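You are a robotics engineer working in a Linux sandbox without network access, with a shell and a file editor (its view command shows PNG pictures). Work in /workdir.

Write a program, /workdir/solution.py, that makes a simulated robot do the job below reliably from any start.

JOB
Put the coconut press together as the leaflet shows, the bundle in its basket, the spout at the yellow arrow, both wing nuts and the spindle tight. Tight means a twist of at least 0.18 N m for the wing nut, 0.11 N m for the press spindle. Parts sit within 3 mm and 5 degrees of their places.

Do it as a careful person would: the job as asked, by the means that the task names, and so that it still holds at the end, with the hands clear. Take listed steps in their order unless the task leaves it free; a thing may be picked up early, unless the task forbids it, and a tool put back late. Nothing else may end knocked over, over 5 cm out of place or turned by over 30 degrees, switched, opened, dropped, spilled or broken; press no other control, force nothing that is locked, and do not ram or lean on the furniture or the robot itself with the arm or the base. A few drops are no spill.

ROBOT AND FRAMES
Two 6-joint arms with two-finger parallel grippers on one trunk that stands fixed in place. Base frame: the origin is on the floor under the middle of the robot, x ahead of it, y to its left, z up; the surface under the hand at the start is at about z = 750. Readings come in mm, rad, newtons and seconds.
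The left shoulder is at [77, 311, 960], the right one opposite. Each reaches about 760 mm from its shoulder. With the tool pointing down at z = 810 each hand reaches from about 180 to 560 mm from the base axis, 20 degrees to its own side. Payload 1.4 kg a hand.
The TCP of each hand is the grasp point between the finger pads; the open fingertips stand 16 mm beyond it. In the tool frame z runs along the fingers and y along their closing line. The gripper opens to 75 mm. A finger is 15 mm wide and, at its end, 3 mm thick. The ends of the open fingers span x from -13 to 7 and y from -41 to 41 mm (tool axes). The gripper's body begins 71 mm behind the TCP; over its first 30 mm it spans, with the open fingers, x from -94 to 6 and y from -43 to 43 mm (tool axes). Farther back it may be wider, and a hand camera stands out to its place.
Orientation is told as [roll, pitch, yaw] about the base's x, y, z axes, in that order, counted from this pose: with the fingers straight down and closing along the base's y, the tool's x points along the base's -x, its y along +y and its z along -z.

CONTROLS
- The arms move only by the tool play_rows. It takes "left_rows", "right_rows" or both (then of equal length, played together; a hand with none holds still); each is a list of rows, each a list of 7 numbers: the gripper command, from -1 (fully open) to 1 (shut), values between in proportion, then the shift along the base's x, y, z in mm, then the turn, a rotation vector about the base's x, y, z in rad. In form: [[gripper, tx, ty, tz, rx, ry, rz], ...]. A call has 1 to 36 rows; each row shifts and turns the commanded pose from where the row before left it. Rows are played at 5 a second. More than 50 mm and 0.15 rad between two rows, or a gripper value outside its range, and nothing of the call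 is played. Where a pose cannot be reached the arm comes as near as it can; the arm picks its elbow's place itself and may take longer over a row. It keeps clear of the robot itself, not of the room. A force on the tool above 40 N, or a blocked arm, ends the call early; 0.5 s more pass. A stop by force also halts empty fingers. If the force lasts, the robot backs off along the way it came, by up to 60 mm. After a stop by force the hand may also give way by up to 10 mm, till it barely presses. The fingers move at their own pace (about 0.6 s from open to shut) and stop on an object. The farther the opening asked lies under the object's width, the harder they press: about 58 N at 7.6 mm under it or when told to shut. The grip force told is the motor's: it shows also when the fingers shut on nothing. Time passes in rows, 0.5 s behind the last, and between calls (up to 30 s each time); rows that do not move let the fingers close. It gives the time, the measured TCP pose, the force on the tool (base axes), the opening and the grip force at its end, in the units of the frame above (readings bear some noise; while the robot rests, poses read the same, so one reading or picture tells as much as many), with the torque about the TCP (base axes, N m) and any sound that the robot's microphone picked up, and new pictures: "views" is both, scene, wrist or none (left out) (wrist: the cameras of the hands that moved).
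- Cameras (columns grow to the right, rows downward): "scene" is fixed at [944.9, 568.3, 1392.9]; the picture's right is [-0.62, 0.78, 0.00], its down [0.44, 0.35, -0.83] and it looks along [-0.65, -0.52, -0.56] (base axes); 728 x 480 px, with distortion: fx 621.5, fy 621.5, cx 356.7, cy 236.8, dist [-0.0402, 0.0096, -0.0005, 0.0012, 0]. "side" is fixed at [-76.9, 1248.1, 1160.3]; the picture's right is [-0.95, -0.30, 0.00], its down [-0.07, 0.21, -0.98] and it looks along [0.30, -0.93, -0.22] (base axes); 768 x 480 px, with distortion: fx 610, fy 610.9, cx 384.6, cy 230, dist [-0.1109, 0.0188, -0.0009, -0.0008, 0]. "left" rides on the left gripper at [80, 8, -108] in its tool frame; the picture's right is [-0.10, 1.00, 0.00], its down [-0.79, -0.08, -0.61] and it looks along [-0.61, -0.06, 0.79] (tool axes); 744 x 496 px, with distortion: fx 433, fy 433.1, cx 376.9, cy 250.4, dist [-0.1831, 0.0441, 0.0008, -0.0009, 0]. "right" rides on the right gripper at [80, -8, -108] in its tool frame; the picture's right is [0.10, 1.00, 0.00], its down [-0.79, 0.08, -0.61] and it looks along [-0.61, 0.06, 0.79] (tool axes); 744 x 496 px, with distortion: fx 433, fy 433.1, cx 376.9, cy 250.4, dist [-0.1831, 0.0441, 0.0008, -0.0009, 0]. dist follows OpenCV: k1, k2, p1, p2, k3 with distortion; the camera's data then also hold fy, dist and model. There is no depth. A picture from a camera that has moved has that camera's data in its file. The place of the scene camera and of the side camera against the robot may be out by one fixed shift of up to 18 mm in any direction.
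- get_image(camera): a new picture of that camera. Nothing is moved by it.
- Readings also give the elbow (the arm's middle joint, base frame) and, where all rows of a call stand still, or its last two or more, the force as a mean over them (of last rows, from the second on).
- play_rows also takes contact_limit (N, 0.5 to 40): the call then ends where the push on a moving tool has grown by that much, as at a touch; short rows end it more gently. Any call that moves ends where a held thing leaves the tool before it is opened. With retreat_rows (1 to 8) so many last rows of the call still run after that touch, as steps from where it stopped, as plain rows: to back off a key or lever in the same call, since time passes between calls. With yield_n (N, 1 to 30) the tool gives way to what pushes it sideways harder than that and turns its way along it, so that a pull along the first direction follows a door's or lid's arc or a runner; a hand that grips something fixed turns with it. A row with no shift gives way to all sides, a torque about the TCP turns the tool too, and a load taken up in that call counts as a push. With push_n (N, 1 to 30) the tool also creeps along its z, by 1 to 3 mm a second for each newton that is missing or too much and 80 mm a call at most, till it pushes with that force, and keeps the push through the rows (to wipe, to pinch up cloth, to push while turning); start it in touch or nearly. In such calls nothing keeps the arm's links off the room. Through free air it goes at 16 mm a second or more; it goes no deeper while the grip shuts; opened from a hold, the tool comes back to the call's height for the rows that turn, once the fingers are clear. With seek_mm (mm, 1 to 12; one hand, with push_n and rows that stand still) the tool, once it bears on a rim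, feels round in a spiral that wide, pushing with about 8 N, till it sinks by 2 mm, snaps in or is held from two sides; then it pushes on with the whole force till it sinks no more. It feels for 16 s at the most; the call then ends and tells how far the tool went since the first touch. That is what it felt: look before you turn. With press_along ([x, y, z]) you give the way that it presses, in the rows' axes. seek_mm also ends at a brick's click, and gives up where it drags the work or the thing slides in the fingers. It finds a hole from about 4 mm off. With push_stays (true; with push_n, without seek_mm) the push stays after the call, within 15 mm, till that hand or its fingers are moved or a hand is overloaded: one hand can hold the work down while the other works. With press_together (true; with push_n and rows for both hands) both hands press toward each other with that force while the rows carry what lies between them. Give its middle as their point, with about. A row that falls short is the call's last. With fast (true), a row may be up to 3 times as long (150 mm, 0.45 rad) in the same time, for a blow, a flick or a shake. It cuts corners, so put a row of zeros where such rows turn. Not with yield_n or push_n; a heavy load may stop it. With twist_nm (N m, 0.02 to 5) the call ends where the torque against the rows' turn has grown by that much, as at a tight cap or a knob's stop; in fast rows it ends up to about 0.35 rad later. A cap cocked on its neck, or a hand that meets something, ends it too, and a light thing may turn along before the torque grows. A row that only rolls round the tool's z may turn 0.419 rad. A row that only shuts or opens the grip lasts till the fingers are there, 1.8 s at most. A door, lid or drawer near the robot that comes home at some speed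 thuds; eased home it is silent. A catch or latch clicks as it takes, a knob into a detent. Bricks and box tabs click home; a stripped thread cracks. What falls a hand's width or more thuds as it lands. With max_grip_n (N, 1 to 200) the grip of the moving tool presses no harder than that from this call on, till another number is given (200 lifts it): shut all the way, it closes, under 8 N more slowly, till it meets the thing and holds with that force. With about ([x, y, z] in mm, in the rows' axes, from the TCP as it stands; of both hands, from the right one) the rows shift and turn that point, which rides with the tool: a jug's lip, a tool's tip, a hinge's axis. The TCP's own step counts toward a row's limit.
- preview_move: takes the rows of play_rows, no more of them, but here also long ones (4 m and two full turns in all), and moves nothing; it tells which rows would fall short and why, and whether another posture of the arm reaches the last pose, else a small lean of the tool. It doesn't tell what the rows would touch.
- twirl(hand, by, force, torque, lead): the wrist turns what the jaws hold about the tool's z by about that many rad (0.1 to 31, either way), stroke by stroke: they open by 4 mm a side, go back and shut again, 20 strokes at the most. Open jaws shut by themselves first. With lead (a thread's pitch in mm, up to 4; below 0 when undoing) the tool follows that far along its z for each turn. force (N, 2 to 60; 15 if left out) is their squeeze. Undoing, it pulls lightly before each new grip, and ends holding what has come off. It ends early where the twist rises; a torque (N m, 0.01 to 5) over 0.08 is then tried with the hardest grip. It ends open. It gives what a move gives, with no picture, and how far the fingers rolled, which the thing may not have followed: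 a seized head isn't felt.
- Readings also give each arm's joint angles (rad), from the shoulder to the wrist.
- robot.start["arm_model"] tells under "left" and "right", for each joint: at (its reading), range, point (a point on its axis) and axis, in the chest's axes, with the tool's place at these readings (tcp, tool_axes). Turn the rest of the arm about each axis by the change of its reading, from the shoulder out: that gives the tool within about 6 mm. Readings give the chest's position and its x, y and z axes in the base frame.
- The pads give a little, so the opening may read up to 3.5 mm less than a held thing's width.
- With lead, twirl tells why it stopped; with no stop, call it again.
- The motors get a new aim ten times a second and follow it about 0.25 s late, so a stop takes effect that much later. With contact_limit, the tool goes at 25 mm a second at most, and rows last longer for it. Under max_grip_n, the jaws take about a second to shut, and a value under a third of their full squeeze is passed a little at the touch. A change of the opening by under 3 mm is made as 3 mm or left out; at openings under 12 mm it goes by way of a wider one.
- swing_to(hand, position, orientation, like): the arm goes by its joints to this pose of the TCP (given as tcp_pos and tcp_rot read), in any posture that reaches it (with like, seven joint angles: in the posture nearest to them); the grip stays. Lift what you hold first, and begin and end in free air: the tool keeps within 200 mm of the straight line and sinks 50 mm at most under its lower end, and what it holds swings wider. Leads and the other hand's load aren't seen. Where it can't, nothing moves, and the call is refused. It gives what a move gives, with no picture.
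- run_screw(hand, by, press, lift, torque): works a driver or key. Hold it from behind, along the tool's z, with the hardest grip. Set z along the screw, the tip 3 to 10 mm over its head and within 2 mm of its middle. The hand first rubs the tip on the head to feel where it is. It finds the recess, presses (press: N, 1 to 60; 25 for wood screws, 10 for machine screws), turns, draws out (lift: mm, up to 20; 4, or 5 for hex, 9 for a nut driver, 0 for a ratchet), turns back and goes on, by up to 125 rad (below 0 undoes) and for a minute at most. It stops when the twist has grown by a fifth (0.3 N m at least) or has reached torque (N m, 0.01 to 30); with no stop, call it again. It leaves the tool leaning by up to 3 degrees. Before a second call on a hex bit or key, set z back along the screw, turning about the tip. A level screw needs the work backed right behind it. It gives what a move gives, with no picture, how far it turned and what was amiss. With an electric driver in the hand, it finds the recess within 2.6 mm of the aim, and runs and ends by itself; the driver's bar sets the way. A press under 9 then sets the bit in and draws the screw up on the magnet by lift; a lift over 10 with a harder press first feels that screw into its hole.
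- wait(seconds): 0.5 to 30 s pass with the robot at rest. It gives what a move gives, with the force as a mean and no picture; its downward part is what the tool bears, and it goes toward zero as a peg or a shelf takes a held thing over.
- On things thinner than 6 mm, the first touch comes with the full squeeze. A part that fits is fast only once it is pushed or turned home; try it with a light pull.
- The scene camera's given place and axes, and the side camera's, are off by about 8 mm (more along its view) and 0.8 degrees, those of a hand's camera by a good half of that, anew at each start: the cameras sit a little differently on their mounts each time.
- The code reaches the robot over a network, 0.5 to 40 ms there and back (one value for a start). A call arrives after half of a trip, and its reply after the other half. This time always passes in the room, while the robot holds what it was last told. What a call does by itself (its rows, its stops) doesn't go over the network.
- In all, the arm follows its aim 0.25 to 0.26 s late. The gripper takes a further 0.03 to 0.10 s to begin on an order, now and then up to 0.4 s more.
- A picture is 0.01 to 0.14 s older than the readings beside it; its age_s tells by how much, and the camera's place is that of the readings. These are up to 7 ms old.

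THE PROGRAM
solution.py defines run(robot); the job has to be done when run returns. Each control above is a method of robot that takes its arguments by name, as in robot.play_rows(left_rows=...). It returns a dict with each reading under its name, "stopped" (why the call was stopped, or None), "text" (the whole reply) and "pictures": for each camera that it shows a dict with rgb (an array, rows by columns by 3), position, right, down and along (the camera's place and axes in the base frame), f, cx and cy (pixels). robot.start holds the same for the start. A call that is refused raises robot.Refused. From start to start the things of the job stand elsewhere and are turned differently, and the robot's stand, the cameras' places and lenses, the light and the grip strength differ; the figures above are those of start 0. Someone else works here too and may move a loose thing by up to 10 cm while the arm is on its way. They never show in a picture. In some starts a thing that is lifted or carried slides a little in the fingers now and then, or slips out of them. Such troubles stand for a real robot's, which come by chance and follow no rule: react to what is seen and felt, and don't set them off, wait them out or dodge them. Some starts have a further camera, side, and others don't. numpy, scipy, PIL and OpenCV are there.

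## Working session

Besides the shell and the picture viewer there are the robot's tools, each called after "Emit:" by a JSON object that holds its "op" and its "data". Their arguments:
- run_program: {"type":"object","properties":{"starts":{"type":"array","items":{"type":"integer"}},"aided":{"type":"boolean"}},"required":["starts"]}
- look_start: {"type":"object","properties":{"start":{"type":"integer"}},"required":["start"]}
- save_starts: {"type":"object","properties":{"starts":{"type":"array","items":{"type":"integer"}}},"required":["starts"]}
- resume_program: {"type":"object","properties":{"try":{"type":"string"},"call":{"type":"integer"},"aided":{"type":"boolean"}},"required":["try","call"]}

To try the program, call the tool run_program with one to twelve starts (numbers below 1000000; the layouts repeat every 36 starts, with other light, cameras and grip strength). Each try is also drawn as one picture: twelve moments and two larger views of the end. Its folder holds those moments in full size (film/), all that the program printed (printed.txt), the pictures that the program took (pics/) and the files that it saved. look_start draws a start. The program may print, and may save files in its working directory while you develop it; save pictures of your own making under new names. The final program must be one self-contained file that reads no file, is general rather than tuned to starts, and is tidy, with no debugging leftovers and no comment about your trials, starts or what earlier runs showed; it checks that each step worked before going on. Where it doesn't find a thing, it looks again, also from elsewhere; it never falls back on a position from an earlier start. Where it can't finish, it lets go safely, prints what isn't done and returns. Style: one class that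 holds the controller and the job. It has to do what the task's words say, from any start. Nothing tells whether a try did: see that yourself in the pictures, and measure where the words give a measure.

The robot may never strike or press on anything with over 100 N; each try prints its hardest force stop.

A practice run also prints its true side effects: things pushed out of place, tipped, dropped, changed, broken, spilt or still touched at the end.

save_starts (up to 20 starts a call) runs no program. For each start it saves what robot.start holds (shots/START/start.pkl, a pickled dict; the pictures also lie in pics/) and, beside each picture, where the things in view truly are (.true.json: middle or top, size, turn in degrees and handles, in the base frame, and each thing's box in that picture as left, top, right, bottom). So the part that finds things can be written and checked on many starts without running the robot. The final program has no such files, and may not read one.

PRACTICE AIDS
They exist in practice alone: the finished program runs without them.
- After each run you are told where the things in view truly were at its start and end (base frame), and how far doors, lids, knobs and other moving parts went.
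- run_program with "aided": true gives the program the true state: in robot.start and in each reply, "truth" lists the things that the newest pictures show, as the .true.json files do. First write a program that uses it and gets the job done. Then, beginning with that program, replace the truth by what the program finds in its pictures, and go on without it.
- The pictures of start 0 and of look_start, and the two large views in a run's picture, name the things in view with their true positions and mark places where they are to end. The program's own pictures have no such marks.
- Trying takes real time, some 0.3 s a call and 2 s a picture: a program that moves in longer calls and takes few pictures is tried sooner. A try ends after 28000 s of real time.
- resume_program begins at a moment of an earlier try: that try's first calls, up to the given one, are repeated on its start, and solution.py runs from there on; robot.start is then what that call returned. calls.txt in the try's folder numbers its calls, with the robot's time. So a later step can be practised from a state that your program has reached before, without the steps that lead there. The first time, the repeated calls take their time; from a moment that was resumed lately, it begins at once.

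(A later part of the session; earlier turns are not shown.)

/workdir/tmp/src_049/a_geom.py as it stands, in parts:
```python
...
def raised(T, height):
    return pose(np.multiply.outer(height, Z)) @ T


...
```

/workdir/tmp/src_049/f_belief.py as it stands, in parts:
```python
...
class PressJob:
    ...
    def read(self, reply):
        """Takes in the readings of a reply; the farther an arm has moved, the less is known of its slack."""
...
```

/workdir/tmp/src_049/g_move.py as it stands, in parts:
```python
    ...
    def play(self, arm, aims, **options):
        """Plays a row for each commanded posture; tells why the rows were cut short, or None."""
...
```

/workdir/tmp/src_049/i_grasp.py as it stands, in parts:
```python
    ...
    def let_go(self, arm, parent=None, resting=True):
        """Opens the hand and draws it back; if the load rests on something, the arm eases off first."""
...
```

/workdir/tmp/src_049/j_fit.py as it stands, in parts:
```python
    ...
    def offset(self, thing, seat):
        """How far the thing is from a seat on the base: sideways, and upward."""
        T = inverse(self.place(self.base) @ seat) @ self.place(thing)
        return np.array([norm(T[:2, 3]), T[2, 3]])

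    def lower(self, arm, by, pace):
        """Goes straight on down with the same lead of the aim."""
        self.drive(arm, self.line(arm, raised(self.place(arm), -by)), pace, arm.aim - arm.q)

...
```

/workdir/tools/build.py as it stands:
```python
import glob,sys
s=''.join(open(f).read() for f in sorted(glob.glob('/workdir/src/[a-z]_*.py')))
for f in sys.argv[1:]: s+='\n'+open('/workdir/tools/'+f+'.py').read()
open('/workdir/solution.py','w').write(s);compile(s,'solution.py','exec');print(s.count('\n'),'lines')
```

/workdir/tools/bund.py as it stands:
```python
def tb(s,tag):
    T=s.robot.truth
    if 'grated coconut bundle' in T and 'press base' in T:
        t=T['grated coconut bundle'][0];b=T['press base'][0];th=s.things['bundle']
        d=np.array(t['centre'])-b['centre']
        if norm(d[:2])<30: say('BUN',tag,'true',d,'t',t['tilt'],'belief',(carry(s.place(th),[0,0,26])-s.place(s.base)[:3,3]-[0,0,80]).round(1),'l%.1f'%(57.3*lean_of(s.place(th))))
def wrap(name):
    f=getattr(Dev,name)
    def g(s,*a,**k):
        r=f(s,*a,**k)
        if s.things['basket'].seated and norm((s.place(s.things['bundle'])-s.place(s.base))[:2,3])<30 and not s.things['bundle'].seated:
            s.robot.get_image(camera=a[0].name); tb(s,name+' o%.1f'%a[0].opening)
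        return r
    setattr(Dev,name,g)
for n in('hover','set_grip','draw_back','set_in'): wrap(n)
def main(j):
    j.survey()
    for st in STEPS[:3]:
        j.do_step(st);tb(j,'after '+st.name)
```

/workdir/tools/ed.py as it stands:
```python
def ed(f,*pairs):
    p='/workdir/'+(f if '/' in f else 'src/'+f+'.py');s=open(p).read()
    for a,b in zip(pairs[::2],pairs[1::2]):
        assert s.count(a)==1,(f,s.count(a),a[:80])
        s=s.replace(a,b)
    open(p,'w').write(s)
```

```bash
cd /workdir; grep -l BUN runs/*/log.txt | head -40; for f in $(grep -l BUN runs/*/log.txt | tail -12); do echo $f; grep BUN $f | cut -c1-120; done; cat src/g_move.py
```

```text
runs/035_start110/log.txt
runs/035_start111/log.txt
runs/035_start114/log.txt
runs/035_start118/log.txt
runs/036_start108/log.txt
runs/036_start109/log.txt
runs/036_start111/log.txt
runs/036_start114/log.txt
runs/036_start117/log.txt
runs/036_start118/log.txt
runs/035_start110/log.txt
 131  228.6 BUN hover o54.8 true [ 1.  0. 43.] t 3 belief [ 0.1 -0.1 44. ] l0.1
 138  232.8 BUN hover o54.8 true [  1.   0. -25.] t 3 belief [ -0.1   0.2 -24.4] l0.8
 141  234.9 BUN set_grip o66.0 true [  0.   1. -30.] t 0 belief [ -0.2   0.2 -24.4] l0.8
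 143  236.9 BUN draw_back o66.0 true [  0.   1. -30.] t 0 belief [ -0.2   0.2 -24.4] l0.8
 146  236.9 BUN set_in o66.0 true [  0.   1. -30.] t 0 belief [ -0.5   0.8 -29.6] l0.1
 146  236.9 BUN after bundle true [  0.   1. -30.] t 0 belief [ -0.5   0.8 -29.6] l0.1
 184  303.1 BUN after plate true [  0.   1. -30.] t 0 belief [ -0.5   0.8 -29.6] l0.1
runs/035_start111/log.txt
 129  244.4 BUN hover o55.4 true [ 1.  0. 45.] t 1 belief [ 0.4 -0.2 45.1] l0.6
 143  260.0 BUN hover o55.4 true [  0.   1. -26.] t 2 belief [ -0.5   0.2 -24.7] l0.2
 146  261.8 BUN set_grip o64.1 true [ -1.   1. -30.] t 0 belief [ -0.7   0.6 -24.6] l0.2
 148  263.8 BUN draw_back o66.4 true [ -1.   1. -30.] t 0 belief [ -0.7   0.6 -24.6] l0.2
 151  263.8 BUN set_in o66.4 true [ -1.   1. -30.] t 0 belief [ -1.    1.5 -27.3] l1.2
 151  263.8 BUN after bundle true [ -1.   1. -30.] t 0 belief [ -1.    1.5 -27.3] l1.2
 190  318.5 BUN after plate true [ -1.   1. -30.] t 0 belief [ -0.9   1.5 -26.6] l2.2
runs/035_start114/log.txt
 144  256.1 BUN hover o54.9 true [ 2. -1. 43.] t 4 belief [ 1.1 -0.6 42.6] l0.6
 151  260.8 BUN hover o54.9 true [  2.   0. -24.] t 4 belief [  1.1   0.  -24.3] l0.9
 154  263.1 BUN set_grip o65.5 true [  1.   2. -30.] t 0 belief [  1.3   0.3 -24.2] l0.9
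 156  265.0 BUN draw_back o65.8 true [  1.   2. -30.] t 0 belief [  1.3   0.3 -24.2] l0.9
 159  265.0 BUN set_in o65.8 true [  1.   2. -30.] t 0 belief [ -0.7   0.3 -28.7] l2.6
 159  265.0 BUN after bundle true [  1.   2. -30.] t 0 belief [ -0.7   0.3 -28.7] l2.6
 216  338.9 BUN after plate true [  1.   2. -30.] t 0 belief [ -0.7   0.7 -28.8] l2.1
runs/035_start118/log.txt
 128  228.9 BUN hover o55.1 true [ 1.  0. 43.] t 3 belief [ 0.6  0.1 44.3] l0.1
 138  238.3 BUN hover o55.1 true [  0.   0. -25.] t 2 belief [ -0.3   0.4 -23.9] l0.3
 141  240.1 BUN set_grip o66.1 true [ -4.   3. -30.] t 0 belief [ -1.9   1.7 -26.8] l0.7
 143  241.9 BUN draw_back o66.1 true [ -4.   3. -30.] t 0 belief [ -1.9   1.7 -26.8] l0.7
 146  241.9 BUN set_in o66.1 true [ -4.   3. -30.] t 0 belief [ -2.3   2.8 -31.4] l1.1
 146  241.9 BUN after bundle true [ -4.   3. -30.] t 0 belief [ -2.3   2.8 -31.4] l1.1
 174  282.9 BUN after plate true [ -4.   3. -30.] t 0 belief [ -2.3   2.9 -31.3] l1.1
runs/036_start108/log.txt
 123  229.2 BUN hover o54.9 true [ 0. -1. 44.] t 1 belief [-0.1 -0.4 44.1] l0.2
 130  233.5 BUN hover o54.9 true [  0.   0. -24.] t 1 belief [  0.2   0.1 -23.4] l0.4
 132  234.8 BUN set_grip o66.1 true [  0.  -1. -30.] t 0 belief [  0.2   0.1 -23.4] l0.4
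 134  236.8 BUN draw_back o66.1 true [  0.  -1. -30.] t 0 belief [  0.2   0.1 -23.4] l0.4
 137  236.8 BUN set_in o66.1 true [  0.  -1. -30.] t 0 belief [ -0.4   0.1 -28.5] l2.2
 137  236.8 BUN after bundle true [  0.  -1. -30.] t 0 belief [ -0.4   0.1 -28.5] l2.2
runs/036_start109/log.txt
 174  325.2 BUN hover o55.0 true [-2. -1. 42.] t 1 belief [-0.5 -0.3 42.8] l0.1
 181  329.2 BUN hover o55.0 true [  0.   0. -26.] t 1 belief [  0.1   0.1 -25.4] l0.7
 183  330.5 BUN set_grip o65.8 true [  0.   1. -30.] t 0 belief [  0.1   0.1 -25.4] l0.7
 185  332.5 BUN draw_back o66.0 true [  0.   1. -30.] t 0 belief [  0.1   0.1 -25.4] l0.7
 188  332.5 BUN set_in o66.0 true [  0.   1. -30.] t 0 belief [ -0.1   0.7 -27.5] l0.5
 188  332.5 BUN after bundle true [  0.   1. -30.] t 0 belief [ -0.1   0.7 -27.5] l0.5
runs/036_start111/log.txt
 130  264.7 BUN hover o55.1 true [ 1.  0. 43.] t 1 belief [ 0.9  0.6 42.9] l0.4
 143  278.4 BUN hover o55.1 true [  0.  -1. -24.] t 1 belief [ -0.2  -0.2 -23. ] l0.0
 145  279.4 BUN set_grip o66.1 true [ -2.  -2. -30.] t 0 belief [ -0.2  -0.2 -23. ] l0.0
 147  281.3 BUN draw_back o66.1 true [ -2.  -2. -30.] t 0 belief [ -0.2  -0.2 -23. ] l0.0
 150  281.3 BUN set_in o66.1 true [ -2.  -2. -30.] t 0 belief [ -1.5  -1.1 -29.3] l0.8
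 150  281.3 BUN after bundle true [ -2.  -2. -30.] t 0 belief [ -1.5  -1.1 -29.3] l0.8
runs/036_start114/log.txt
 238  504.2 BUN hover o54.6 true [ 0. -1. 44.] t 2 belief [-0.1 -0.  44.5] l0.1
 251  518.3 BUN hover o54.6 true [  1.   0. -24.] t 2 belief [  0.7   0.2 -23.4] l0.3
 253  519.3 BUN set_grip o65.8 true [  1.   1. -30.] t 0 belief [  0.7   0.2 -23.4] l0.3
 255  521.2 BUN draw_back o65.8 true [  1.   1. -30.] t 0 belief [  0.7   0.2 -23.4] l0.3
 258  521.2 BUN set_in o65.8 true [  1.   1. -30.] t 0 belief [  1.2   0.9 -28.7] l1.1
 258  521.2 BUN after bundle true [  1.   1. -30.] t 0 belief [  1.2   0.9 -28.7] l1.1
runs/036_start117/log.txt
 116  210.4 BUN hover o54.9 true [-1.  1. 41.] t 1 belief [-0.3  0.8 42.4] l0.2
 124  216.2 BUN hover o54.9 true [  0.   1. -26.] t 1 belief [ -0.2  -0.3 -25.5] l0.2
 126  217.7 BUN set_grip o65.7 true [ -1.   0. -30.] t 0 belief [ -0.2  -0.3 -25.5] l0.2
 128  219.7 BUN draw_back o66.0 true [ -1.   0. -30.] t 0 belief [ -0.2  -0.3 -25.5] l0.2
 131  219.7 BUN set_in o66.0 true [ -1.   0. -30.] t 0 belief [ -1.2  -0.1 -27.7] l0.4
 131  219.7 BUN after bundle true [ -1.   0. -30.] t 0 belief [ -1.2  -0.1 -27.7] l0.4
runs/036_start118/log.txt
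 150  275.1 BUN hover o54.8 true [ 0. -1. 43.] t 1 belief [ 0.4 -0.3 43.7] l0.0
 163  289.3 BUN hover o54.8 true [  0.   1. -23.] t 1 belief [ -0.8  -0.7 -22.8] l0.4
 165  290.3 BUN set_grip o65.8 true [ -1.   0. -30.] t 0 belief [ -0.8  -0.7 -22.8] l0.4
 167  292.3 BUN draw_back o65.8 true [ -1.   0. -30.] t 0 belief [ -0.8  -0.7 -22.8] l0.4
 170  292.3 BUN set_in o65.8 true [ -1.   0. -30.] t 0 belief [ -1.2  -0.3 -27.9] l1.3
 170  292.3 BUN after bundle true [ -1.   0. -30.] t 0 belief [ -1.2  -0.3 -27.9] l1.3

    # ------------------------------------------------------------ moving

    def play(self, arm, aims, **options):
        """Plays a row for each commanded posture; tells why the rows were cut short, or None."""
        step = step_between(*tool_pose(arm.side, np.array([arm.aim, aims[0]])))
        extra = int(max(norm(step[:3]) / 45, norm(step[3:]) / .14))
        aims = np.vstack([np.linspace(arm.aim, aims[0], extra + 2)[1:], aims[1:]])
        for first in range(0, len(aims), 36):
            chunk = np.vstack([arm.aim, aims[first:first + 36]])
            poses = tool_pose(arm.side, chunk)
            rows = [[1 - arm.grip / 37.5, *step_between(A, B).tolist()] for A, B in zip(poses, poses[1:])]
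            self.read(self.robot.play_rows(**{arm.name + '_rows': rows}, **options))
            cut = self.reply['stopped'] or ('a row fell short' if 'short' in self.reply['text'] else None)
            arm.aim = arm.q.copy() if cut else chunk[-1]
            if arm.load and arm.grip == 0 and ('left the tool' in str(cut) or arm.opening < max(.3 * arm.held - 1, .6)):
                self.lose(arm.load)
                raise InterruptedError
            if cut:
                return cut
        return None

    def drive(self, arm, path, pace=1., lead=None, spin=None, **options):
        """Moves through postures, starting and ending gently. The aim leads by what friction holds back.

        pace is the speed as a share of that of plain rows; spin is the same for turning, where that differs."""
        knots, spin = np.vstack([arm.q, path]), spin or pace
        fine = between(knots, np.linspace(0, len(knots) - 1, 16 * len(knots) - 15))
        if lead is None:
            senses = accumulate(np.diff(fine, axis=0) / .003, lambda a, b: np.clip(a + b, -1, 1), initial=np.zeros(6))
            lead = FRICTION * np.array(list(senses)) + self.burden(arm, fine)
        fine = np.vstack([arm.aim, (fine + lead)[1:]])
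        poses = tool_pose(arm.side, fine)
        shifts = norm(np.diff(poses[:, :3, 3], axis=0), axis=1) / 44 / pace
        turns = norm(turn_of(poses[1:, :3, :3] @ np.swapaxes(poses[:-1, :3, :3], 1, 2)), axis=1) / .135 / spin
        swings = np.abs(np.diff(fine, axis=0)) / .22 / np.repeat([min(spin, 1.2), spin], 3)
        effort = np.r_[0, np.cumsum(np.max([shifts, turns, swings.max(1)], 0))]
        count = int(effort[-1]) + 4
        speeds = np.minimum(1, np.minimum(np.arange(1, count + 1) / 2, np.arange(count, 0, -1) / 4))
        where = np.interp(np.cumsum(speeds) / speeds.sum() * effort[-1], effort, np.arange(len(fine)))
        return self.play(arm, between(fine, where), fast=spin > 1, **options)

    def burden(self, arm, q):
        """The lead of the aim that bears the weight of what the hand holds."""
        return arm_statics(arm.side, q)[0][..., 2] / STIFFNESS * (arm.load.shape.mass * 9.81e-3 if arm.load else 0)

    def line(self, arm, target):
        start = self.place(arm)
        step = step_between(start, target)
        count = int(max(norm(step[:3]) / 12, norm(step[3:]) / .1)) + 1
        path = self.posture_for(arm, nudged(start, np.outer(np.arange(1, count + 1) / count, step)))
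        return np.clip(path, LOWEST, HIGHEST)

    def glide(self, arm, target, pace=.35, **options):
        """Moves the tool along a straight line."""
        return self.drive(arm, self.line(arm, target), pace, **options)

    def arrive(self, arm, target, way, within, tries=4):
        """Backs off a little and comes in again along the way, until the tool is this close to the target.

        Every joint arrives from the same side each time, so that its friction repeats and can be allowed for."""
        goal, before = self.posture_for(arm, np.array([target, pose(-3 * way) @ target]))
        lead = arm.aim - arm.q
        rub = lead - self.burden(arm, goal)
        heading = np.sign(np.where(np.abs(goal - before) > .001, goal - before, rub))
        lead = np.where(heading * rub > .3 * FRICTION, lead, lead - rub + heading * FRICTION)
        for _ in range(tries):
            back = np.outer([1, 1, .55, .2, 0], heading * (2 * FRICTION + .014))
            if not within < self.miss(arm, target) < 15 or self.play(arm, goal + lead - back):
                break
            lead = lead + .6 * np.clip(goal - arm.q, -.015, .015)
        return self.miss(arm, target)

    def miss(self, arm, target):
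        """How far (mm) the tool, or the leading end of its load, is from the target; a load's height counts less."""
        tool = self.place(arm)
        points = carry(arm.load.T, guides_of(arm.load.shape)) if arm.load else np.zeros((1, 3))
        shifts = (carry(target, points) - carry(tool, points)) * [1, 1, .3 if arm.load else 1]
        return max(norm(shifts, axis=1).max(), 30 * norm(step_between(tool, target)[3:]))

    def set_grip(self, arm, opening, rows=1, **options):
        arm.grip = float(np.clip(opening, 0, 75))
        self.play(arm, np.tile(arm.aim, (rows, 1)), **options)

    def room(self, arm, q, bodies, opening=None, cargo=np.zeros((0, 3))):
        """For each posture, the room that the arm has, with points (tool frame) that it carries."""
        middles, radii = hand_balls(max(arm.opening, arm.grip) if opening is None else opening)
        links = self.links_at(arm, q)
        points = np.concatenate([carry(links[-1], np.vstack([middles, cargo]))]
                                + [carry(links[i], balls) for i, balls in LINK_BALLS.items()], 1)
        radii = np.r_[radii, np.zeros(len(cargo)), np.full(sum(map(len, LINK_BALLS.values())), LINK_RADIUS)]
        room = np.minimum(clearance(bodies + self.bounds, points, radii), (points[..., 2] - radii).min(1) - TABLE)
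        middles, radii = hand_balls(75)
        guarded = carry(tool_pose(arm.side, q), middles)  # the robot's own guard goes by its readings and an open hand
        return np.minimum(room, clearance([(np.eye(4), TRUNK)], guarded, radii, 34.) - 4)

    def obstacles(self, arm, but=()):
        return self.bodies([arm.load, *but]) + self.arm_bodies(self.other(arm))

    def travel(self, arm, goal):
        """Moves to a posture by way of two others, chosen for a short path with much room.

        If it does not get there, it backs off to where it has more room, and tells why."""
        bodies = self.obstacles(arm)
        cargo = carry(arm.load.T, arm.load.shape.skin) if arm.load else np.zeros((0, 3))
        ends = np.array([arm.q, goal])
        room_at_ends = self.room(arm, ends, bodies, cargo=cargo)

        def length(a, b):
            return norm((a - b) * [400, 400, 300, 200, 160, 110], axis=-1)

        def cost(a, b):
            q = np.linspace(a, b, int(length(a, b) / 12) + 2)
            room = self.room(arm, q, bodies, cargo=cargo)
            least = np.minimum(5, (room_at_ends - 1.5 + (length(q[:, None], ends) / 60) ** 2).min(1))
            return length(a, b) * np.mean(1 + ((30 - room) / 9) ** 2) if all(room > least) else np.inf

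        def stops(end, count, reach):
            tool = tool_pose(arm.side, end)
            inward = unit((shoulder(arm.side) - tool[:3, 3]) * [1, 1, 0])
            shares = self.dice.uniform([.1, -.15, 0], [1, .6, .4], (count, 3)) * self.dice.uniform(.2, 1, (count, 1))
            near = posture(arm.side, pose(reach * shares @ [Z, inward, -tool[:3, 2]]) @ tool)
            near = np.clip(near + self.dice.normal(size=near.shape) * (reach - 220) / 1000, LOWEST, HIGHEST)
            return np.vstack([end, near]), np.array([0] + [cost(end, q) + 20 for q in near])

        cut = 'no free path'
        for reach in (220, 350, 500):
            (firsts, costs_in), (seconds, costs_out) = (stops(end, 12, reach) for end in ends)
            spans = length(firsts[:, None], seconds)
            bounds = costs_in[:, None] + costs_out + spans
            best, path = np.inf, None
            for rank, (i, j) in enumerate(zip(*np.unravel_index(np.argsort(bounds, axis=None), bounds.shape))):
                if bounds[i, j] * (1 + rank / 100) >= best:
                    break
                total = bounds[i, j] - spans[i, j] + cost(firsts[i], seconds[j])
                if total < best:
                    best, path = total, np.array([firsts[i], seconds[j], goal])
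            if path is not None:
                cut = self.drive(arm, path, .7 if arm.load else 1.)
                break
        if cut:
            near = np.clip(arm.q + self.dice.uniform(-.08, .08, (80, 6)), LOWEST, HIGHEST)
            self.drive(arm, near[self.room(arm, near, bodies, cargo=cargo).argmax()], .3)
        else:  # rows are steps, so only where the arm ends up tells where its command stands
            arm.aim = arm.aim + .7 * np.clip(arm.q - goal, -.03, .03)
        return cut
```

```bash
cd /workdir; cat src/c_hand.py; for r in runs/0{25,28,30,33,34,35,36,37}_start*; do [ -f $r/solution.py ] && echo $r $(grep -o "job_step('bundle'[^j]*" $r/solution.py | head -1) $(grep -o "^APPROACH.*" $r/solution.py); done | awk '{k=substr($1,1,8)} k!=p{print; p=k}'
```

```text
# ---------------------------------------------------------------- the hand

FINGER_FRONT = [(6.6, 24.94, -61.4), (6.6, 24.85, -54.4), (6.6, 8.52, -15.4), (6.6, 6.76, -9.4), (6.6, 5.07, .6),
                (6.6, 3.67, 8.6), (6.6, 2.3, 15.1)]
FINGER_BACK = [(-2.6, 0, 15.6), (-7.8, -.15, 10.6), (-17.1, 0, .6), (-44.3, 1.8, -29.4), (-52.2, 2.4, -37.4)]
FINGER_END = [(6.1, 2.2, 15.1), (6.1, .6, 15.1)]
FINGER_CUTS = [(16, -3, 2.8), (-15, -31.5, 8.6), (-38, -53, 18.4), (-54, -94, 25.3), (-71, -94, 25.3)]  # z, back, thick


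def finger(side):
    cuts = [[(x, side * y, z) for x in (7, back) for y in (0, thick)] for z, back, thick in FINGER_CUTS]
    return shape([hull(a + b, 'black') for a, b in zip(cuts, cuts[1:])])


FINGERS = {side: finger(side) for side in (1, -1)}
PALM = shape([block((-94, 7), (-44, 44), (-90, -62), 'black'), block((-92, -60), (-17, 17), (-114, -90), 'black'),
              drum(30, -200, -90, 'black', at=pose([-44, 0, 0]))])


def hand_bodies(tool, opening):
    return [(tool, PALM)] + [(tool @ pose([0, side * opening / 2, 0]), FINGERS[side]) for side in (1, -1)]


def finger_edges(view, mount, opening):
    """The outlines of a hand's fingers in its own camera, with their rates for a step of the camera's mount."""
    lines = np.array([pair for chain in (FINGER_FRONT, FINGER_BACK, FINGER_END) for pair in zip(chain, chain[1:])])
    points, tangents = along_lines(lines + [0, opening / 2, 0], 1.5)
    points, tangents = np.vstack([points, points * [1, -1, 1]]), np.vstack([-tangents, tangents * [1, -1, 1]])
    edges = project_edges(view, mount, pose(mount[:3, 3]), points - mount[:3, 3], tangents)
    edges.rates = -edges.rates
    edges.paint = np.full(len(points), 'black')
    edges.outline = edges.weight = edges.trust = np.ones(len(points))
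    return subset(edges, in_picture(view, edges.pixels) & (edges.pixels[:, 1] < .85 * view.size[1]))


def hand_balls(opening):
    """Middles (tool frame) and radii of balls that cover the hand with its camera and wrist, with a margin."""
    cuts = between(FINGER_CUTS, [0, .2, .45, .7, 1, 1.4, 1.8, 2.3, 2.7])
    balls = [(x, side * (opening / 2 + y), z, (16 - z) / 16) for z, back, thick in cuts for side in (1, -1)
             for x in np.linspace(7, back, 2 + int(-back / 13)) for y in (0, thick)]
    balls += [(x, y, -73, 21) for x in (-4, -30, -56, -82) for y in np.linspace(-1, 1, 5) * max(32, opening / 2 + 12)]
    balls += [(-44, 0, z, 37) for z in (-105, -135, -166, -195)] + [(x, 0, -118, 16) for x in (5, 25, 45, 65)]
    balls = np.array(balls + [(89, 0, -120, 32)], float)
    return balls[:, :3], balls[:, 3]


# ---------------------------------------------------------------- the arm

DOWN = np.diag([-1., 1., -1.])
UPPER_ARM, FOREARM, WRIST_LINK, WRIST_TO_TCP = 264., np.array([245., 0, 60]), 74.05, np.array([-43.95, 0, -166.3])
STRAIGHT = np.arctan2(FOREARM[2], FOREARM[0])
LOWEST = np.array([-2.2, -1.2, STRAIGHT + .25, -1.5, .35, -2.03])
HIGHEST = np.array([1.7, 2., 3., 1.5, 2.8, 2.03])
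FRICTION = np.array([3., 9., 8., 5., 6.5, 5.5]) / 1000  # rad by which each joint trails its aim
STIFFNESS = np.array([80., 80., 80., 40., 12., 10.])  # N m per rad
LINK_MASSES = [(1, 1.47, (0, 0, 132)), (2, .98, (122, 0, 30)), (3, .47, (50, 0, -44)), (4, .4, (0, 0, 0)),
               (5, .55, (-3, 0, -85))]
LINK_SHAPES = {1: shape([drum(40, -30, 300, 'black')]), 2: shape([block((0, 280), (-36, 36), (20, 95), 'black')]),
               3: shape([block((0, 95), (-32, 32), (-106, 30), 'black')])}
LINK_BALLS = {2: [(x, 0, 60) for x in (0, 60, 120, 180, 245)], 3: [(62, 0, -74), (55, 0, -15)]}
LINK_RADIUS = 55.
CAMERA = shape([ball(22, (89, 0, -120), 'black'), block((-20, 80), (-10, 10), (-126, -110), 'black')])
HAND_SPACE = shape([block((-115, 125), (-75, 75), (-230, -40), 'black')])
TRUNK = shape([block((-60, 162), (-432, 432), (790, 862), 'black'), drum(45, 860, 1700, 'black', at=pose([-25, 0, 0]))]
              + [drum(52, 860, 1000, 'black', at=pose([60, y, 0])) for y in (300, -300)])


def shoulder(side):
    return np.array([60., 300 * side, 960])


def joint_axes(side):
    return np.array([-side * Z, Y, Y, Y, side * X, side * Z])


def link_poses(side, q):
    """The frames behind the six joints and that of the tool, for one posture or many."""
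    q = np.asarray(q) - np.array([0, 0, 1, 1, 1, 0]) * np.pi / 2
    places = [shoulder(side), 20 * X, UPPER_ARM * Z, FOREARM, -WRIST_LINK * Z, 0 * Z]
    frames = [np.eye(4)]
    for joint, (place, axis) in enumerate(zip(places, joint_axes(side))):
        frames.append(frames[-1] @ pose(place, turn(q[..., joint, None] * axis)))
    return frames[1:] + [frames[-1] @ pose(WRIST_TO_TCP, DOWN)]


def tool_pose(side, q):
    return link_poses(side, q)[-1]


def posture(side, T):
    """The joint angles for tool poses; beyond reach, the elbow is given as overstretched."""
    axes = T[..., :3, :3] @ DOWN
    wrist = T[..., :3, 3] - axes @ WRIST_TO_TCP - shoulder(side)
    bearing = np.arctan2(wrist[..., 1], wrist[..., 0])
    c, s = np.cos(bearing)[..., None], np.sin(bearing)[..., None]
    ahead, across = c * axes[..., 0, :] + s * axes[..., 1, :], c * axes[..., 1, :] - s * axes[..., 0, :]
    pitch = np.arctan2(ahead[..., 2], axes[..., 2, 2])
    x = np.hypot(wrist[..., 0], wrist[..., 1]) - 20 + WRIST_LINK * np.sin(pitch)
    z = wrist[..., 2] + WRIST_LINK * np.cos(pitch)
    fore = norm(FOREARM)
    elbow = np.arccos(np.clip((x * x + z * z - UPPER_ARM ** 2 - fore ** 2) / (2 * UPPER_ARM * fore), -1, 1))
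    lean = np.arctan2(x, z) - np.arctan2(fore * np.sin(elbow), UPPER_ARM + fore * np.cos(elbow))
    return np.stack([-side * bearing, lean, elbow + STRAIGHT, pitch - lean - elbow - STRAIGHT + np.pi,
                     np.pi / 2 - side * np.arcsin(np.clip(across[..., 2], -1, 1)),
                     side * np.arctan2(across[..., 0], across[..., 1])], -1)


def leeway(q):
    """How far (rad) a posture is from the nearest joint limit."""
    return np.minimum(q - LOWEST, HIGHEST - q).min(-1)


def arm_statics(side, q):
    """The step of the tool per turn of each joint (a row each), and the torque (N m) of the arm's weight on it."""
    frames = np.stack(link_poses(side, q), -3)
    joints, tcp = frames[..., :6, :3, 3], frames[..., 6:, :3, 3]
    axes = np.einsum('...jab,jb->...ja', frames[..., :6, :3, :3], joint_axes(side))
    torque = sum((np.arange(6) <= link) * np.cross(axes, frames[..., [link], :3, :] @ [*at, 1] - joints)[..., 2] * mass
                 for link, mass, at in LINK_MASSES)
    return np.concatenate([np.cross(axes, tcp - joints), axes], -1), torque * -9.81e-3


def told_tool(reply, hand):
    return pose(reply[hand + '_tcp_pos'], Rotation.from_euler('xyz', reply[hand + '_tcp_rot']).as_matrix() @ DOWN)
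runs/030_start0 job_step('bundle', 0, 25, [62, 0], 1., (5, 9), lean=.3, drop=11), APPROACH, LIFT, STROKE_LIFT, RELEASE, SCREWING_REACH = 42., 36., 14., 61., 560.
runs/033_start1 job_step('bundle', 0, 25, [68, 0], 1., (5, 9), lean=.3, drop=5), APPROACH, LIFT, STROKE_LIFT, RELEASE, SCREWING_REACH = 42., 36., 14., 61., 560.
runs/034_start108 job_step('bundle', 0, 25, [68, 0], 1., (5, 9), lean=.3, drop=5), APPROACH, LIFT, STROKE_LIFT, RELEASE, SCREWING_REACH = 42., 36., 14., 66., 560.
runs/035_start110 job_step('bundle', 0, 25, [68, 0], 1., (5, 9), lean=.3, drop=5), APPROACH, LIFT, STROKE_LIFT, RELEASE, SCREWING_REACH = 42., 36., 14., 66., 560.
runs/036_start108 job_step('bundle', 0, 25, [68, 0], 1., (5, 9), lean=.3, drop=5), APPROACH, LIFT, STROKE_LIFT, RELEASE, SCREWING_REACH = 42., 36., 14., 66., 560.
runs/037_start120 job_step('bundle', 0, 25, [68, 0], 1., (5, 9), lean=.3, drop=5), APPROACH, LIFT, STROKE_LIFT, RELEASE, SCREWING_REACH = 42., 36., 14., 66., 560.
```

```bash
cd /workdir; for s in 111 118 108; do echo == $s; awk '/===== bundle/,/after bundle/' runs/036_start$s/log.txt | grep -v " see .* \(base\|pan\|first\|second\|plate\)" | cut -c1-170 | tail -42; done | head -120
```

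```text
== 111
 123  256.7  see r bundle True m0.36 w314 t0.84 [-0.1 -0.3 0.2 -0.2 0.2 0.0] -> [469.4 -99.6 846.6] y-155.6 l0.0
 124  256.7  see l basket True m0.53 w103 t0.00 [0.4 0.6 -0.7 0.7 0.3 -0.3] -> [470.1 -98.3 768.4] y-97.9 l0.5
 124  256.7  see l bundle True m0.38 w102 t0.14 [-1.8 0.4 3.1 -0.9 -2.8 1.3] -> [ 469.3 -101.2  848.3] y-154.2 l0.7
 124  256.7   miss [-1.8 -2.0 0.3 -0.3 -0.8 1.3] [  4.   9. -10.   7.   8.   2.]
 124  256.7   miss [-1.8 -2.0 0.3 -0.3 -0.8 1.3] [  4.   9. -10.   7.   8.   2.]
 125  258.6   miss [-1.5 -0.6 -1.1 0.0 -0.1 -0.1] [  4.  17. -11.   5.   8.  -0.]
 126  260.1   miss [-0.3 -1.0 -2.0 -0.0 0.1 0.1] [  6.  13. -10.   5.   9.   4.]
 127  261.6   miss [0.2 -1.6 -2.5 -0.1 0.1 0.0] [  8.  11. -14.   9.   8.   6.]
 128  263.1   miss [-0.1 1.3 -1.3 -0.0 -0.1 0.1] [  4.  11. -15.  14.   6.   4.]
 129  264.7   miss [0.9 0.6 -1.1 0.1 0.3 0.2] [ 6.  2. -3.  5. 11.  7.]
 129  264.7   miss [0.9 0.6 -1.1 0.1 0.3 0.2] [ 6.  2. -3.  5. 11.  7.]
 129  264.7 hover right => [0.0 0.9 96.9 -] y-119.8 l0.4 cpu0.8
 130  264.7 BUN hover o55.1 true [ 1.  0. 43.] t 1 belief [ 0.9  0.6 42.9] l0.4
 131  264.7  see r basket True m0.75 w220 t0.00 [-0.0 -0.4 0.5 -0.1 -0.2 0.0] -> [469.9 -98.3 768.4] y-97.9 l0.5
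 131  264.7  see r bundle True m0.35 w313 t0.83 [0.2 1.1 -1.4 0.1 0.8 -0.2] -> [471.2 -98.3 847. ] y-155.5 l0.5
 132  264.7  see l basket True m0.53 w105 t0.00 [-0.6 1.2 -0.2 0.6 0.4 -0.0] -> [470.1 -98.1 768.2] y-98.1 l0.5
 132  264.7  see l bundle True m0.38 w98 t0.00 [-1.9 1.9 2.0 -1.1 -1.3 0.1] -> [471.4 -98.4 847.4] y-155.4 l0.2
 132  264.7   miss [1.1 0.6 67.4 -0.1 0.1 0.2] [ 6.  2. -3.  5. 11.  7.]
 134  268.9   miss [-0.2 -0.2 -1.5 0.2 -0.3 0.0] [ 4.  9. -9. 10.  5.  6.]
 134  268.9   miss [-0.2 -0.2 -1.5 0.2 -0.3 0.0] [ 4.  9. -9. 10.  5.  6.]
 135  268.9  see r basket True m0.62 w215 t0.00 [0.2 -0.9 0.6 -0.3 -0.4 -0.1] -> [470.3 -98.3 768.2] y-98.3 l0.5
 135  268.9  see r bundle True m0.43 w176 t0.62 [3.7 11.3 -4.6 5.3 -0.9 -0.7] -> [470.4 -97.8 779.5] y-156.2 l1.4
 136  268.9  see l basket True m0.54 w100 t0.00 [1.0 0.2 -0.8 0.6 0.2 -0.0] -> [470.4 -98.5 768.1] y-98.5 l0.5
 136  268.9   miss [-0.6 0.2 -0.5 1.2 -0.5 -0.5] [ 4.  9. -9. 10.  5.  6.]
 136  268.9   miss [-0.6 0.2 -0.5 1.2 -0.5 -0.5] [ 4.  9. -9. 10.  5.  6.]
 137  270.9   miss [0.4 -1.6 -2.6 0.2 0.0 -0.1] [ 8.  6. -2.  4.  9.  8.]
 138  272.4   miss [1.3 0.1 -1.4 0.0 -0.1 0.1] [ 7.  2.  5.  3.  7. 10.]
 139  273.9   miss [-1.4 -0.1 -2.3 -0.1 0.3 0.0] [6. 0. 0. 2. 7. 8.]
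 140  275.4   miss [-1.0 -0.1 -1.9 0.1 0.3 0.0] [ 6. -1. -2.  5. 10.  9.]
 141  276.9   miss [-1.7 0.1 -0.6 0.0 -0.0 -0.0] [  5.   6. -12.  11.   8.   6.]
 142  278.4   miss [-0.4 -0.2 1.0 -0.0 -0.1 -0.2] [  5.   8. -11.   9.   6.   4.]
 142  278.4 hover right => [-0.1 -0.3 31.0 0] y-120.2 l0.0 cpu0.8
 143  278.4 BUN hover o55.1 true [  0.  -1. -24.] t 1 belief [ -0.2  -0.2 -23. ] l0.0
 145  279.4 BUN set_grip o66.1 true [ -2.  -2. -30.] t 0 belief [ -0.2  -0.2 -23. ] l0.0
 147  281.3 BUN draw_back o66.1 true [ -2.  -2. -30.] t 0 belief [ -0.2  -0.2 -23. ] l0.0
 148  281.3  see l basket True m0.51 w118 t0.00 [-1.1 0.9 1.7 -0.4 -0.5 -0.0] -> [470.4 -98.5 768.2] y-98.4 l0.5
 149  281.3  see r basket True m0.67 w219 t0.00 [0.3 -1.5 0.8 -0.3 -0.2 -0.0] -> [470.7 -98.8 768.2] y-98.5 l0.4
 149  281.3  see r bundle True m0.62 w191 t0.70 [-0.6 0.0 -3.3 1.6 -0.7 0.1] -> [ 469.4 -100.2  774.7] y-155.7 l0.8
 149  281.3 set_in right bundle => ('released', '[-0.7 -1.4 24.7 ] y-120.1 l0.8') cpu2.0
 150  281.3 BUN set_in o66.1 true [ -2.  -2. -30.] t 0 belief [ -1.5  -1.1 -29.3] l0.8
 150  281.3 TRUTH [468.0, -100.0, 830.0] -36.0 bundle[ 0 -3 50] y-146 t0 basket[ 1 1 56] y140 t0 pan[ 0 -12 27] y0 t0
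 150  281.3 BUN after bundle true [ -2.  -2. -30.] t 0 belief [ -1.5  -1.1 -29.3] l0.8
== 118
 145  269.9  see l basket True m0.71 w220 t0.00 [-0.0 0.4 0.8 -0.1 -0.3 -0.1] -> [481.3 -28.3 768.8] y15.9 l0.5
 145  269.9  see l bundle True m0.40 w329 t0.62 [0.6 -0.8 -1.0 -0.8 0.2 0.1] -> [480.5 -29.6 847.8] y-15.2 l0.4
 146  269.9  see r basket True m0.57 w113 t0.00 [-0.7 0.3 -1.3 -0.8 0.8 0.3] -> [481.  -28.7 768.7] y17.8 l0.6
 146  269.9  see r bundle True m0.31 w108 t0.04 [0.1 -0.2 -0.4 2.0 -0.0 -1.1] -> [480.3 -30.  847.7] y-16.6 l0.3
 146  269.9   miss [-0.4 -1.5 -0.3 0.1 0.1 -1.3] [ -2. -15. -13.   7.  -6.   4.]
 146  269.9   miss [-0.4 -1.5 -0.3 0.1 0.1 -1.3] [ -2. -15. -13.   7.  -6.   4.]
 147  271.9   miss [-0.8 0.9 -4.6 0.4 0.2 -0.1] [ -2. -18.  -7.   2.  -9.   6.]
 148  273.6   miss [-1.0 0.8 -3.9 0.2 0.4 -0.0] [ -2. -20. -11.   3.  -6.   5.]
 149  275.1   miss [0.2 -0.2 -0.3 -0.1 -0.2 -0.1] [ -2. -17. -12.   8.  -7.   6.]
 149  275.1   miss [0.2 -0.2 -0.3 -0.1 -0.2 -0.1] [ -2. -17. -12.   8.  -7.   6.]
 149  275.1 hover left => [0.2 -0.2 97.7 -0] y-0.1 l0.0 cpu0.9
 150  275.1 BUN hover o54.8 true [ 0. -1. 43.] t 1 belief [ 0.4 -0.3 43.7] l0.0
 151  275.1  see l basket True m0.73 w223 t0.00 [-0.0 0.3 0.7 0.1 -0.3 -0.1] -> [481.1 -28.5 768.7] y17.6 l0.6
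 151  275.1  see l bundle True m0.38 w339 t0.51 [0.5 -0.6 -0.6 -1.3 -0.1 -0.1] -> [481.2 -28.9 847.7] y-15.5 l0.3
 152  275.1  see r basket True m0.59 w113 t0.00 [-0.6 -0.2 -0.9 -0.7 0.7 -0.2] -> [480.8 -28.4 768.6] y17.7 l0.6
 152  275.1  see r bundle False m0.25 w113 t0.02 [0.7 0.8 -0.7 1.6 -0.0 0.1] -> [481.1 -28.8 847.6] y-15.6 l0.3
 152  275.1   miss [0.1 -0.3 67.5 -0.3 -0.2 -0.3] [ -2. -17. -12.   8.  -7.   6.]
 154  279.5   miss [0.5 -0.0 1.7 -0.2 -0.3 -0.0] [ 0. 11. -5.  1. -4. -2.]
 154  279.5   miss [0.5 -0.0 1.7 -0.2 -0.3 -0.0] [ 0. 11. -5.  1. -4. -2.]
 155  279.5  see l basket True m0.59 w223 t0.00 [0.2 0.1 0.5 0.1 -0.4 -0.2] -> [480.7 -28.4 768.6] y17.3 l0.6
 155  279.5  see l bundle True m0.31 w166 t0.75 [2.8 -1.2 -2.7 0.8 -0.1 -0.1] -> [482.2 -28.2 781.9] y-15.5 l0.2
 156  279.5  see r basket True m0.54 w119 t0.00 [-0.6 0.2 -0.6 -0.5 0.5 0.1] -> [481.  -28.7 768.6] y17.7 l0.6
 156  279.5   miss [1.3 0.1 1.8 0.0 -0.4 -0.1] [ 0. 11. -5.  1. -4. -2.]
 156  279.5   miss [1.3 0.1 1.8 0.0 -0.4 -0.1] [ 0. 11. -5.  1. -4. -2.]
 157  281.5   miss [1.2 0.8 -0.5 0.1 -0.3 0.3] [  4.  11.   2.  -0. -11.  -4.]
 158  283.1   miss [-1.9 0.9 -4.3 0.1 0.1 0.1] [  2.  13. -17.  14. -10.  -5.]
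 159  284.6   miss [-0.7 1.8 -1.6 0.1 0.3 0.0] [  5.  12. -12.   8.  -8.  -3.]
 160  286.2   miss [-1.1 1.7 -3.5 0.1 0.1 0.2] [  5.  14. -26.  20. -11.  -6.]
 161  287.7   miss [0.0 1.7 0.4 0.1 0.1 -0.1] [  7.  15. -19.  11.  -9.  -1.]
 162  289.3   miss [-0.9 -0.6 1.2 -0.0 0.2 0.2] [  4.  14. -11.   5.  -9.  -9.]
 162  289.3 hover left => [-0.9 -0.9 31.2 ] y0.2 l0.4 cpu0.8
 163  289.3 BUN hover o54.8 true [  0.   1. -23.] t 1 belief [ -0.8  -0.7 -22.8] l0.4
 165  290.3 BUN set_grip o65.8 true [ -1.   0. -30.] t 0 belief [ -0.8  -0.7 -22.8] l0.4
 167  292.3 BUN draw_back o65.8 true [ -1.   0. -30.] t 0 belief [ -0.8  -0.7 -22.8] l0.4
 168  292.3  see l basket True m0.59 w213 t0.00 [0.7 1.4 0.5 0.2 -0.3 -0.1] -> [481.2 -28.5 768.5] y17.6 l0.6
 168  292.3  see l bundle True m0.28 w200 t0.73 [2.6 -1.3 -3.6 -1.0 -0.8 -0.1] -> [480.2 -28.8 775.5] y-15.3 l0.4
 169  292.3  see r basket True m0.60 w138 t0.00 [0.2 0.6 0.3 -0.3 0.1 -0.1] -> [481.3 -28.4 768.6] y17.5 l0.6
 169  292.3  see r bundle True m0.45 w58 t0.38 [3.3 6.2 -3.2 4.7 -1.9 1.0] -> [480.1 -28.2 776.2] y-14.2 l1.3
 169  292.3 set_in left bundle => ('released', '[-1.0 -0.1 26.1 ] y1.2 l1.3') cpu2.1
 170  292.3 BUN set_in o65.8 true [ -1.   0. -30.] t 0 belief [ -1.2  -0.3 -27.9] l1.3
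 170  292.3 TRUTH [482.0, -29.0, 830.0] -15.0 basket[ 1 1 56] y-49 t0 pan[ 0 -12 27] y0 t0 bundle[-1 0 50] y113 t0
 170  292.3 BUN after bundle true [ -1.   0. -30.] t 0 belief [ -1.2  -0.3 -27.9] l1.3
== 108
 115  221.1  see r basket True m0.53 w137 t0.00 [-0.4 -0.3 -0.7 -0.7 0.4 1.1] -> [390.4  22.9 768.8] y-137.5 l0.6
 115  221.1  see r bundle True m0.36 w107 t0.00 [0.8 2.4 1.3 4.2 -2.0 0.1] -> [390.4  23.6 866. ] y-41.5 l1.7
 115  221.1   miss [0.3 -1.1 17.9 1.6 -0.9 0.2] [  4.   7. -11.  -4.   7.   5.]
 117  224.3   miss [0.1 -0.6 1.0 -0.0 -0.0 0.0] [-2. -8. 10. -8. -7.  3.]
 117  224.3   miss [0.1 -0.6 1.0 -0.0 -0.0 0.0] [-2. -8. 10. -8. -7.  3.]
 118  224.3  see l basket True m0.66 w214 t0.00 [-0.3 0.3 0.8 0.0 0.0 -0.1] -> [390.5  23.2 768.9] y-137.9 l0.6
 118  224.3  see l bundle True m0.48 w344 t0.76 [0.8 -1.0 -1.8 -1.5 0.5 0.2] -> [389.3  22.6 848.9] y-41.5 l0.5
 119  224.3  see r basket True m0.54 w112 t0.00 [-0.8 0.2 -0.9 -0.6 0.6 -1.3] -> [389.8  23.5 768.7] y-137.8 l0.7
 119  224.3  see r bundle True m0.37 w103 t0.00 [0.8 1.5 -1.7 0.7 0.3 -0.0] -> [388.8  22.6 848.3] y-41.6 l0.3
 119  224.3   miss [-0.1 -1.2 0.3 -0.2 0.1 -0.0] [-2. -8. 10. -8. -7.  3.]
 119  224.3   miss [-0.1 -1.2 0.3 -0.2 0.1 -0.0] [-2. -8. 10. -8. -7.  3.]
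 120  226.2   miss [0.8 -1.0 0.3 -0.0 -0.2 -0.1] [-4.  3. 15. -8. -9.  4.]
 121  227.7   miss [-1.4 1.3 -2.7 0.1 0.4 -0.2] [-2.  4.  1. -2. -4.  9.]
 122  229.2   miss [-0.3 -0.5 0.1 -0.0 -0.0 0.1] [-4.  4.  6. -4. -6.  3.]
 122  229.2   miss [-0.3 -0.5 0.1 -0.0 -0.0 0.1] [-4.  4.  6. -4. -6.  3.]
 122  229.2 hover left => [-0.6 -0.5 98.1 -0] y-59.9 l0.2 cpu0.8
 123  229.2 BUN hover o54.9 true [ 0. -1. 44.] t 1 belief [-0.1 -0.4 44.1] l0.2
 124  229.2  see l basket True m0.67 w213 t0.00 [-0.1 0.3 0.5 0.2 -0.0 -0.2] -> [389.7  23.6 768.7] y-138.5 l0.7
 124  229.2  see l bundle True m0.48 w349 t0.76 [0.7 -0.8 -1.2 -1.2 0.3 0.1] -> [388.8  23.3 848.3] y-41.2 l0.4
 125  229.2  see r basket True m0.53 w114 t0.00 [-0.2 0.0 -0.9 -0.7 0.5 0.5] -> [389.7  23.5 768.6] y-137.2 l0.7
 125  229.2  see r bundle True m0.42 w101 t0.00 [1.1 1.8 -1.2 0.1 0.4 0.0] -> [388.7  23.3 848.2] y-41.3 l0.4
 125  229.2   miss [-0.1 -0.5 68.2 -0.3 0.0 0.4] [-4.  4.  6. -4. -6.  3.]
 127  233.5   miss [-0.3 -0.2 0.7 -0.1 -0.1 -0.1] [-0.  9.  1. -2. -0.  3.]
 127  233.5   miss [-0.3 -0.2 0.7 -0.1 -0.1 -0.1] [-0.  9.  1. -2. -0.  3.]
 128  233.5  see l basket True m0.67 w209 t0.00 [0.1 0.3 0.7 0.3 -0.4 -0.1] -> [389.7  23.3 768.6] y-137.5 l0.7
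 128  233.5  see l bundle True m0.32 w236 t0.84 [1.7 -2.2 -2.8 -1.1 0.3 0.2] -> [388.9  23.8 780.6] y-41.4 l0.4
 129  233.5  see r basket True m0.51 w112 t0.00 [-0.1 1.1 -1.0 -0.1 0.4 0.3] -> [389.7  23.4 768.6] y-136.3 l0.7
 129  233.5   miss [-0.0 0.2 0.6 -0.3 -0.1 0.3] [-0.  9.  1. -2. -0.  3.]
 129  233.5   miss [-0.0 0.2 0.6 -0.3 -0.1 0.3] [-0.  9.  1. -2. -0.  3.]
 129  233.5   miss [-0.0 0.2 0.6 -0.3 -0.1 0.3] [-0.  9.  1. -2. -0.  3.]
 129  233.5 hover left => [0.0 -0.1 30.6 -0] y-59.7 l0.4 cpu0.8
 130  233.5 BUN hover o54.9 true [  0.   0. -24.] t 1 belief [  0.2   0.1 -23.4] l0.4
 132  234.8 BUN set_grip o66.1 true [  0.  -1. -30.] t 0 belief [  0.2   0.1 -23.4] l0.4
```

```bash
cd /workdir; grep -n "resting\|\.drop\|drop=" src/*.py; cat tools/ed.py; diff -r src tmp/src_049 && echo "src == 049"
```

```text
src/d_parts.py:145:def job_step(name, x, z, hovers, within, slack=(2.5, 2.5), lean=.07, drop=0., tight=0., torque=0.):
src/d_parts.py:153:                  lean=lean, drop=drop, tight=tight, torque=torque)
src/d_parts.py:157:         job_step('bundle', 0, 25, [68, 0], 1., (5, 9), lean=.3, drop=5), job_step('plate', 0, 76, [21], .7, (3, 4)),
src/i_grasp.py:123:    def let_go(self, arm, parent=None, resting=True):
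src/i_grasp.py:126:        if resting:
src/j_fit.py:77:        if all(self.hover(arm, seat, height, step.within) for height in step.hovers) and not step.drop:
src/j_fit.py:81:            self.let_go(arm, self.base, resting=not step.drop)
src/j_fit.py:82:            thing.T = raised(thing.T, -step.drop)
src/j_fit.py:98:        arm, seat = self.fetch(thing, raised(step.seats, step.drop), rise)
def ed(f,*pairs):
    p='/workdir/'+(f if '/' in f else 'src/'+f+'.py');s=open(p).read()
    for a,b in zip(pairs[::2],pairs[1::2]):
        assert s.count(a)==1,(f,s.count(a),a[:80])
        s=s.replace(a,b)
    open(p,'w').write(s)
src == 049
```

```bash
cd /workdir/tools; cat > /tmp/p1.py <<'EOF'
from ed import ed
ed('d_parts',
"lean=.07, drop=0., tight","lean=.07, gap=0., tight",
"lean=lean, drop=drop,","lean=lean, gap=gap,",
"""If the fingers cannot follow
    it all the way, it is let go higher by drop, and the heights count from there.""",
"""If the fingers have hardly room
    at the bottom, the heights count from a gap above it, and the part is set straight down from there.""",
"[68, 0], 1., (5, 9), lean=.3, drop=5)","[68, 0, 0], 1., (5, 9), lean=.3, gap=5)")
ed('i_grasp',
'''    def let_go(self, arm, parent=None, resting=True):
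        """Opens the hand and draws it back; if the load rests on something, the arm eases off first."""
        thing = arm.load
        if resting:
            self.play(''','''    def let_go(self, arm, parent=None):
        """Eases the arm off the resting load, opens the hand and draws it back."""
        thing = arm.load
        self.play(''')
ed('j_fit',
"and not step.drop:","and not step.gap:",
"""            self.let_go(arm, self.base, resting=not step.drop)
            thing.T = raised(thing.T, -step.drop)
""","""            if step.gap:
                self.lower(arm, step.gap + self.offset(thing, seat)[1] + 1, .1)
            self.let_go(arm, self.base)
""",
"raised(step.seats, step.drop)","raised(step.seats, step.gap)")
EOF
PYTHONPATH=. python3 /tmp/p1.py
sed -i "s/for n in('hover','set_grip'/for n in('hover','lower','set_grip'/" bund.py
python3 - <<'EOF'
p='/workdir/tools/bund.py';s=open(p).read()
s=s.replace("'t',t['tilt'],","'t',t['tilt'],'basket',np.array(T['punched press basket'][0]['centre'])-b['centre'],T['punched press basket'][0]['tilt'],")
open(p,'w').write(s)
EOF
python3 build.py dev full bund
```

```text
2055 lines
```

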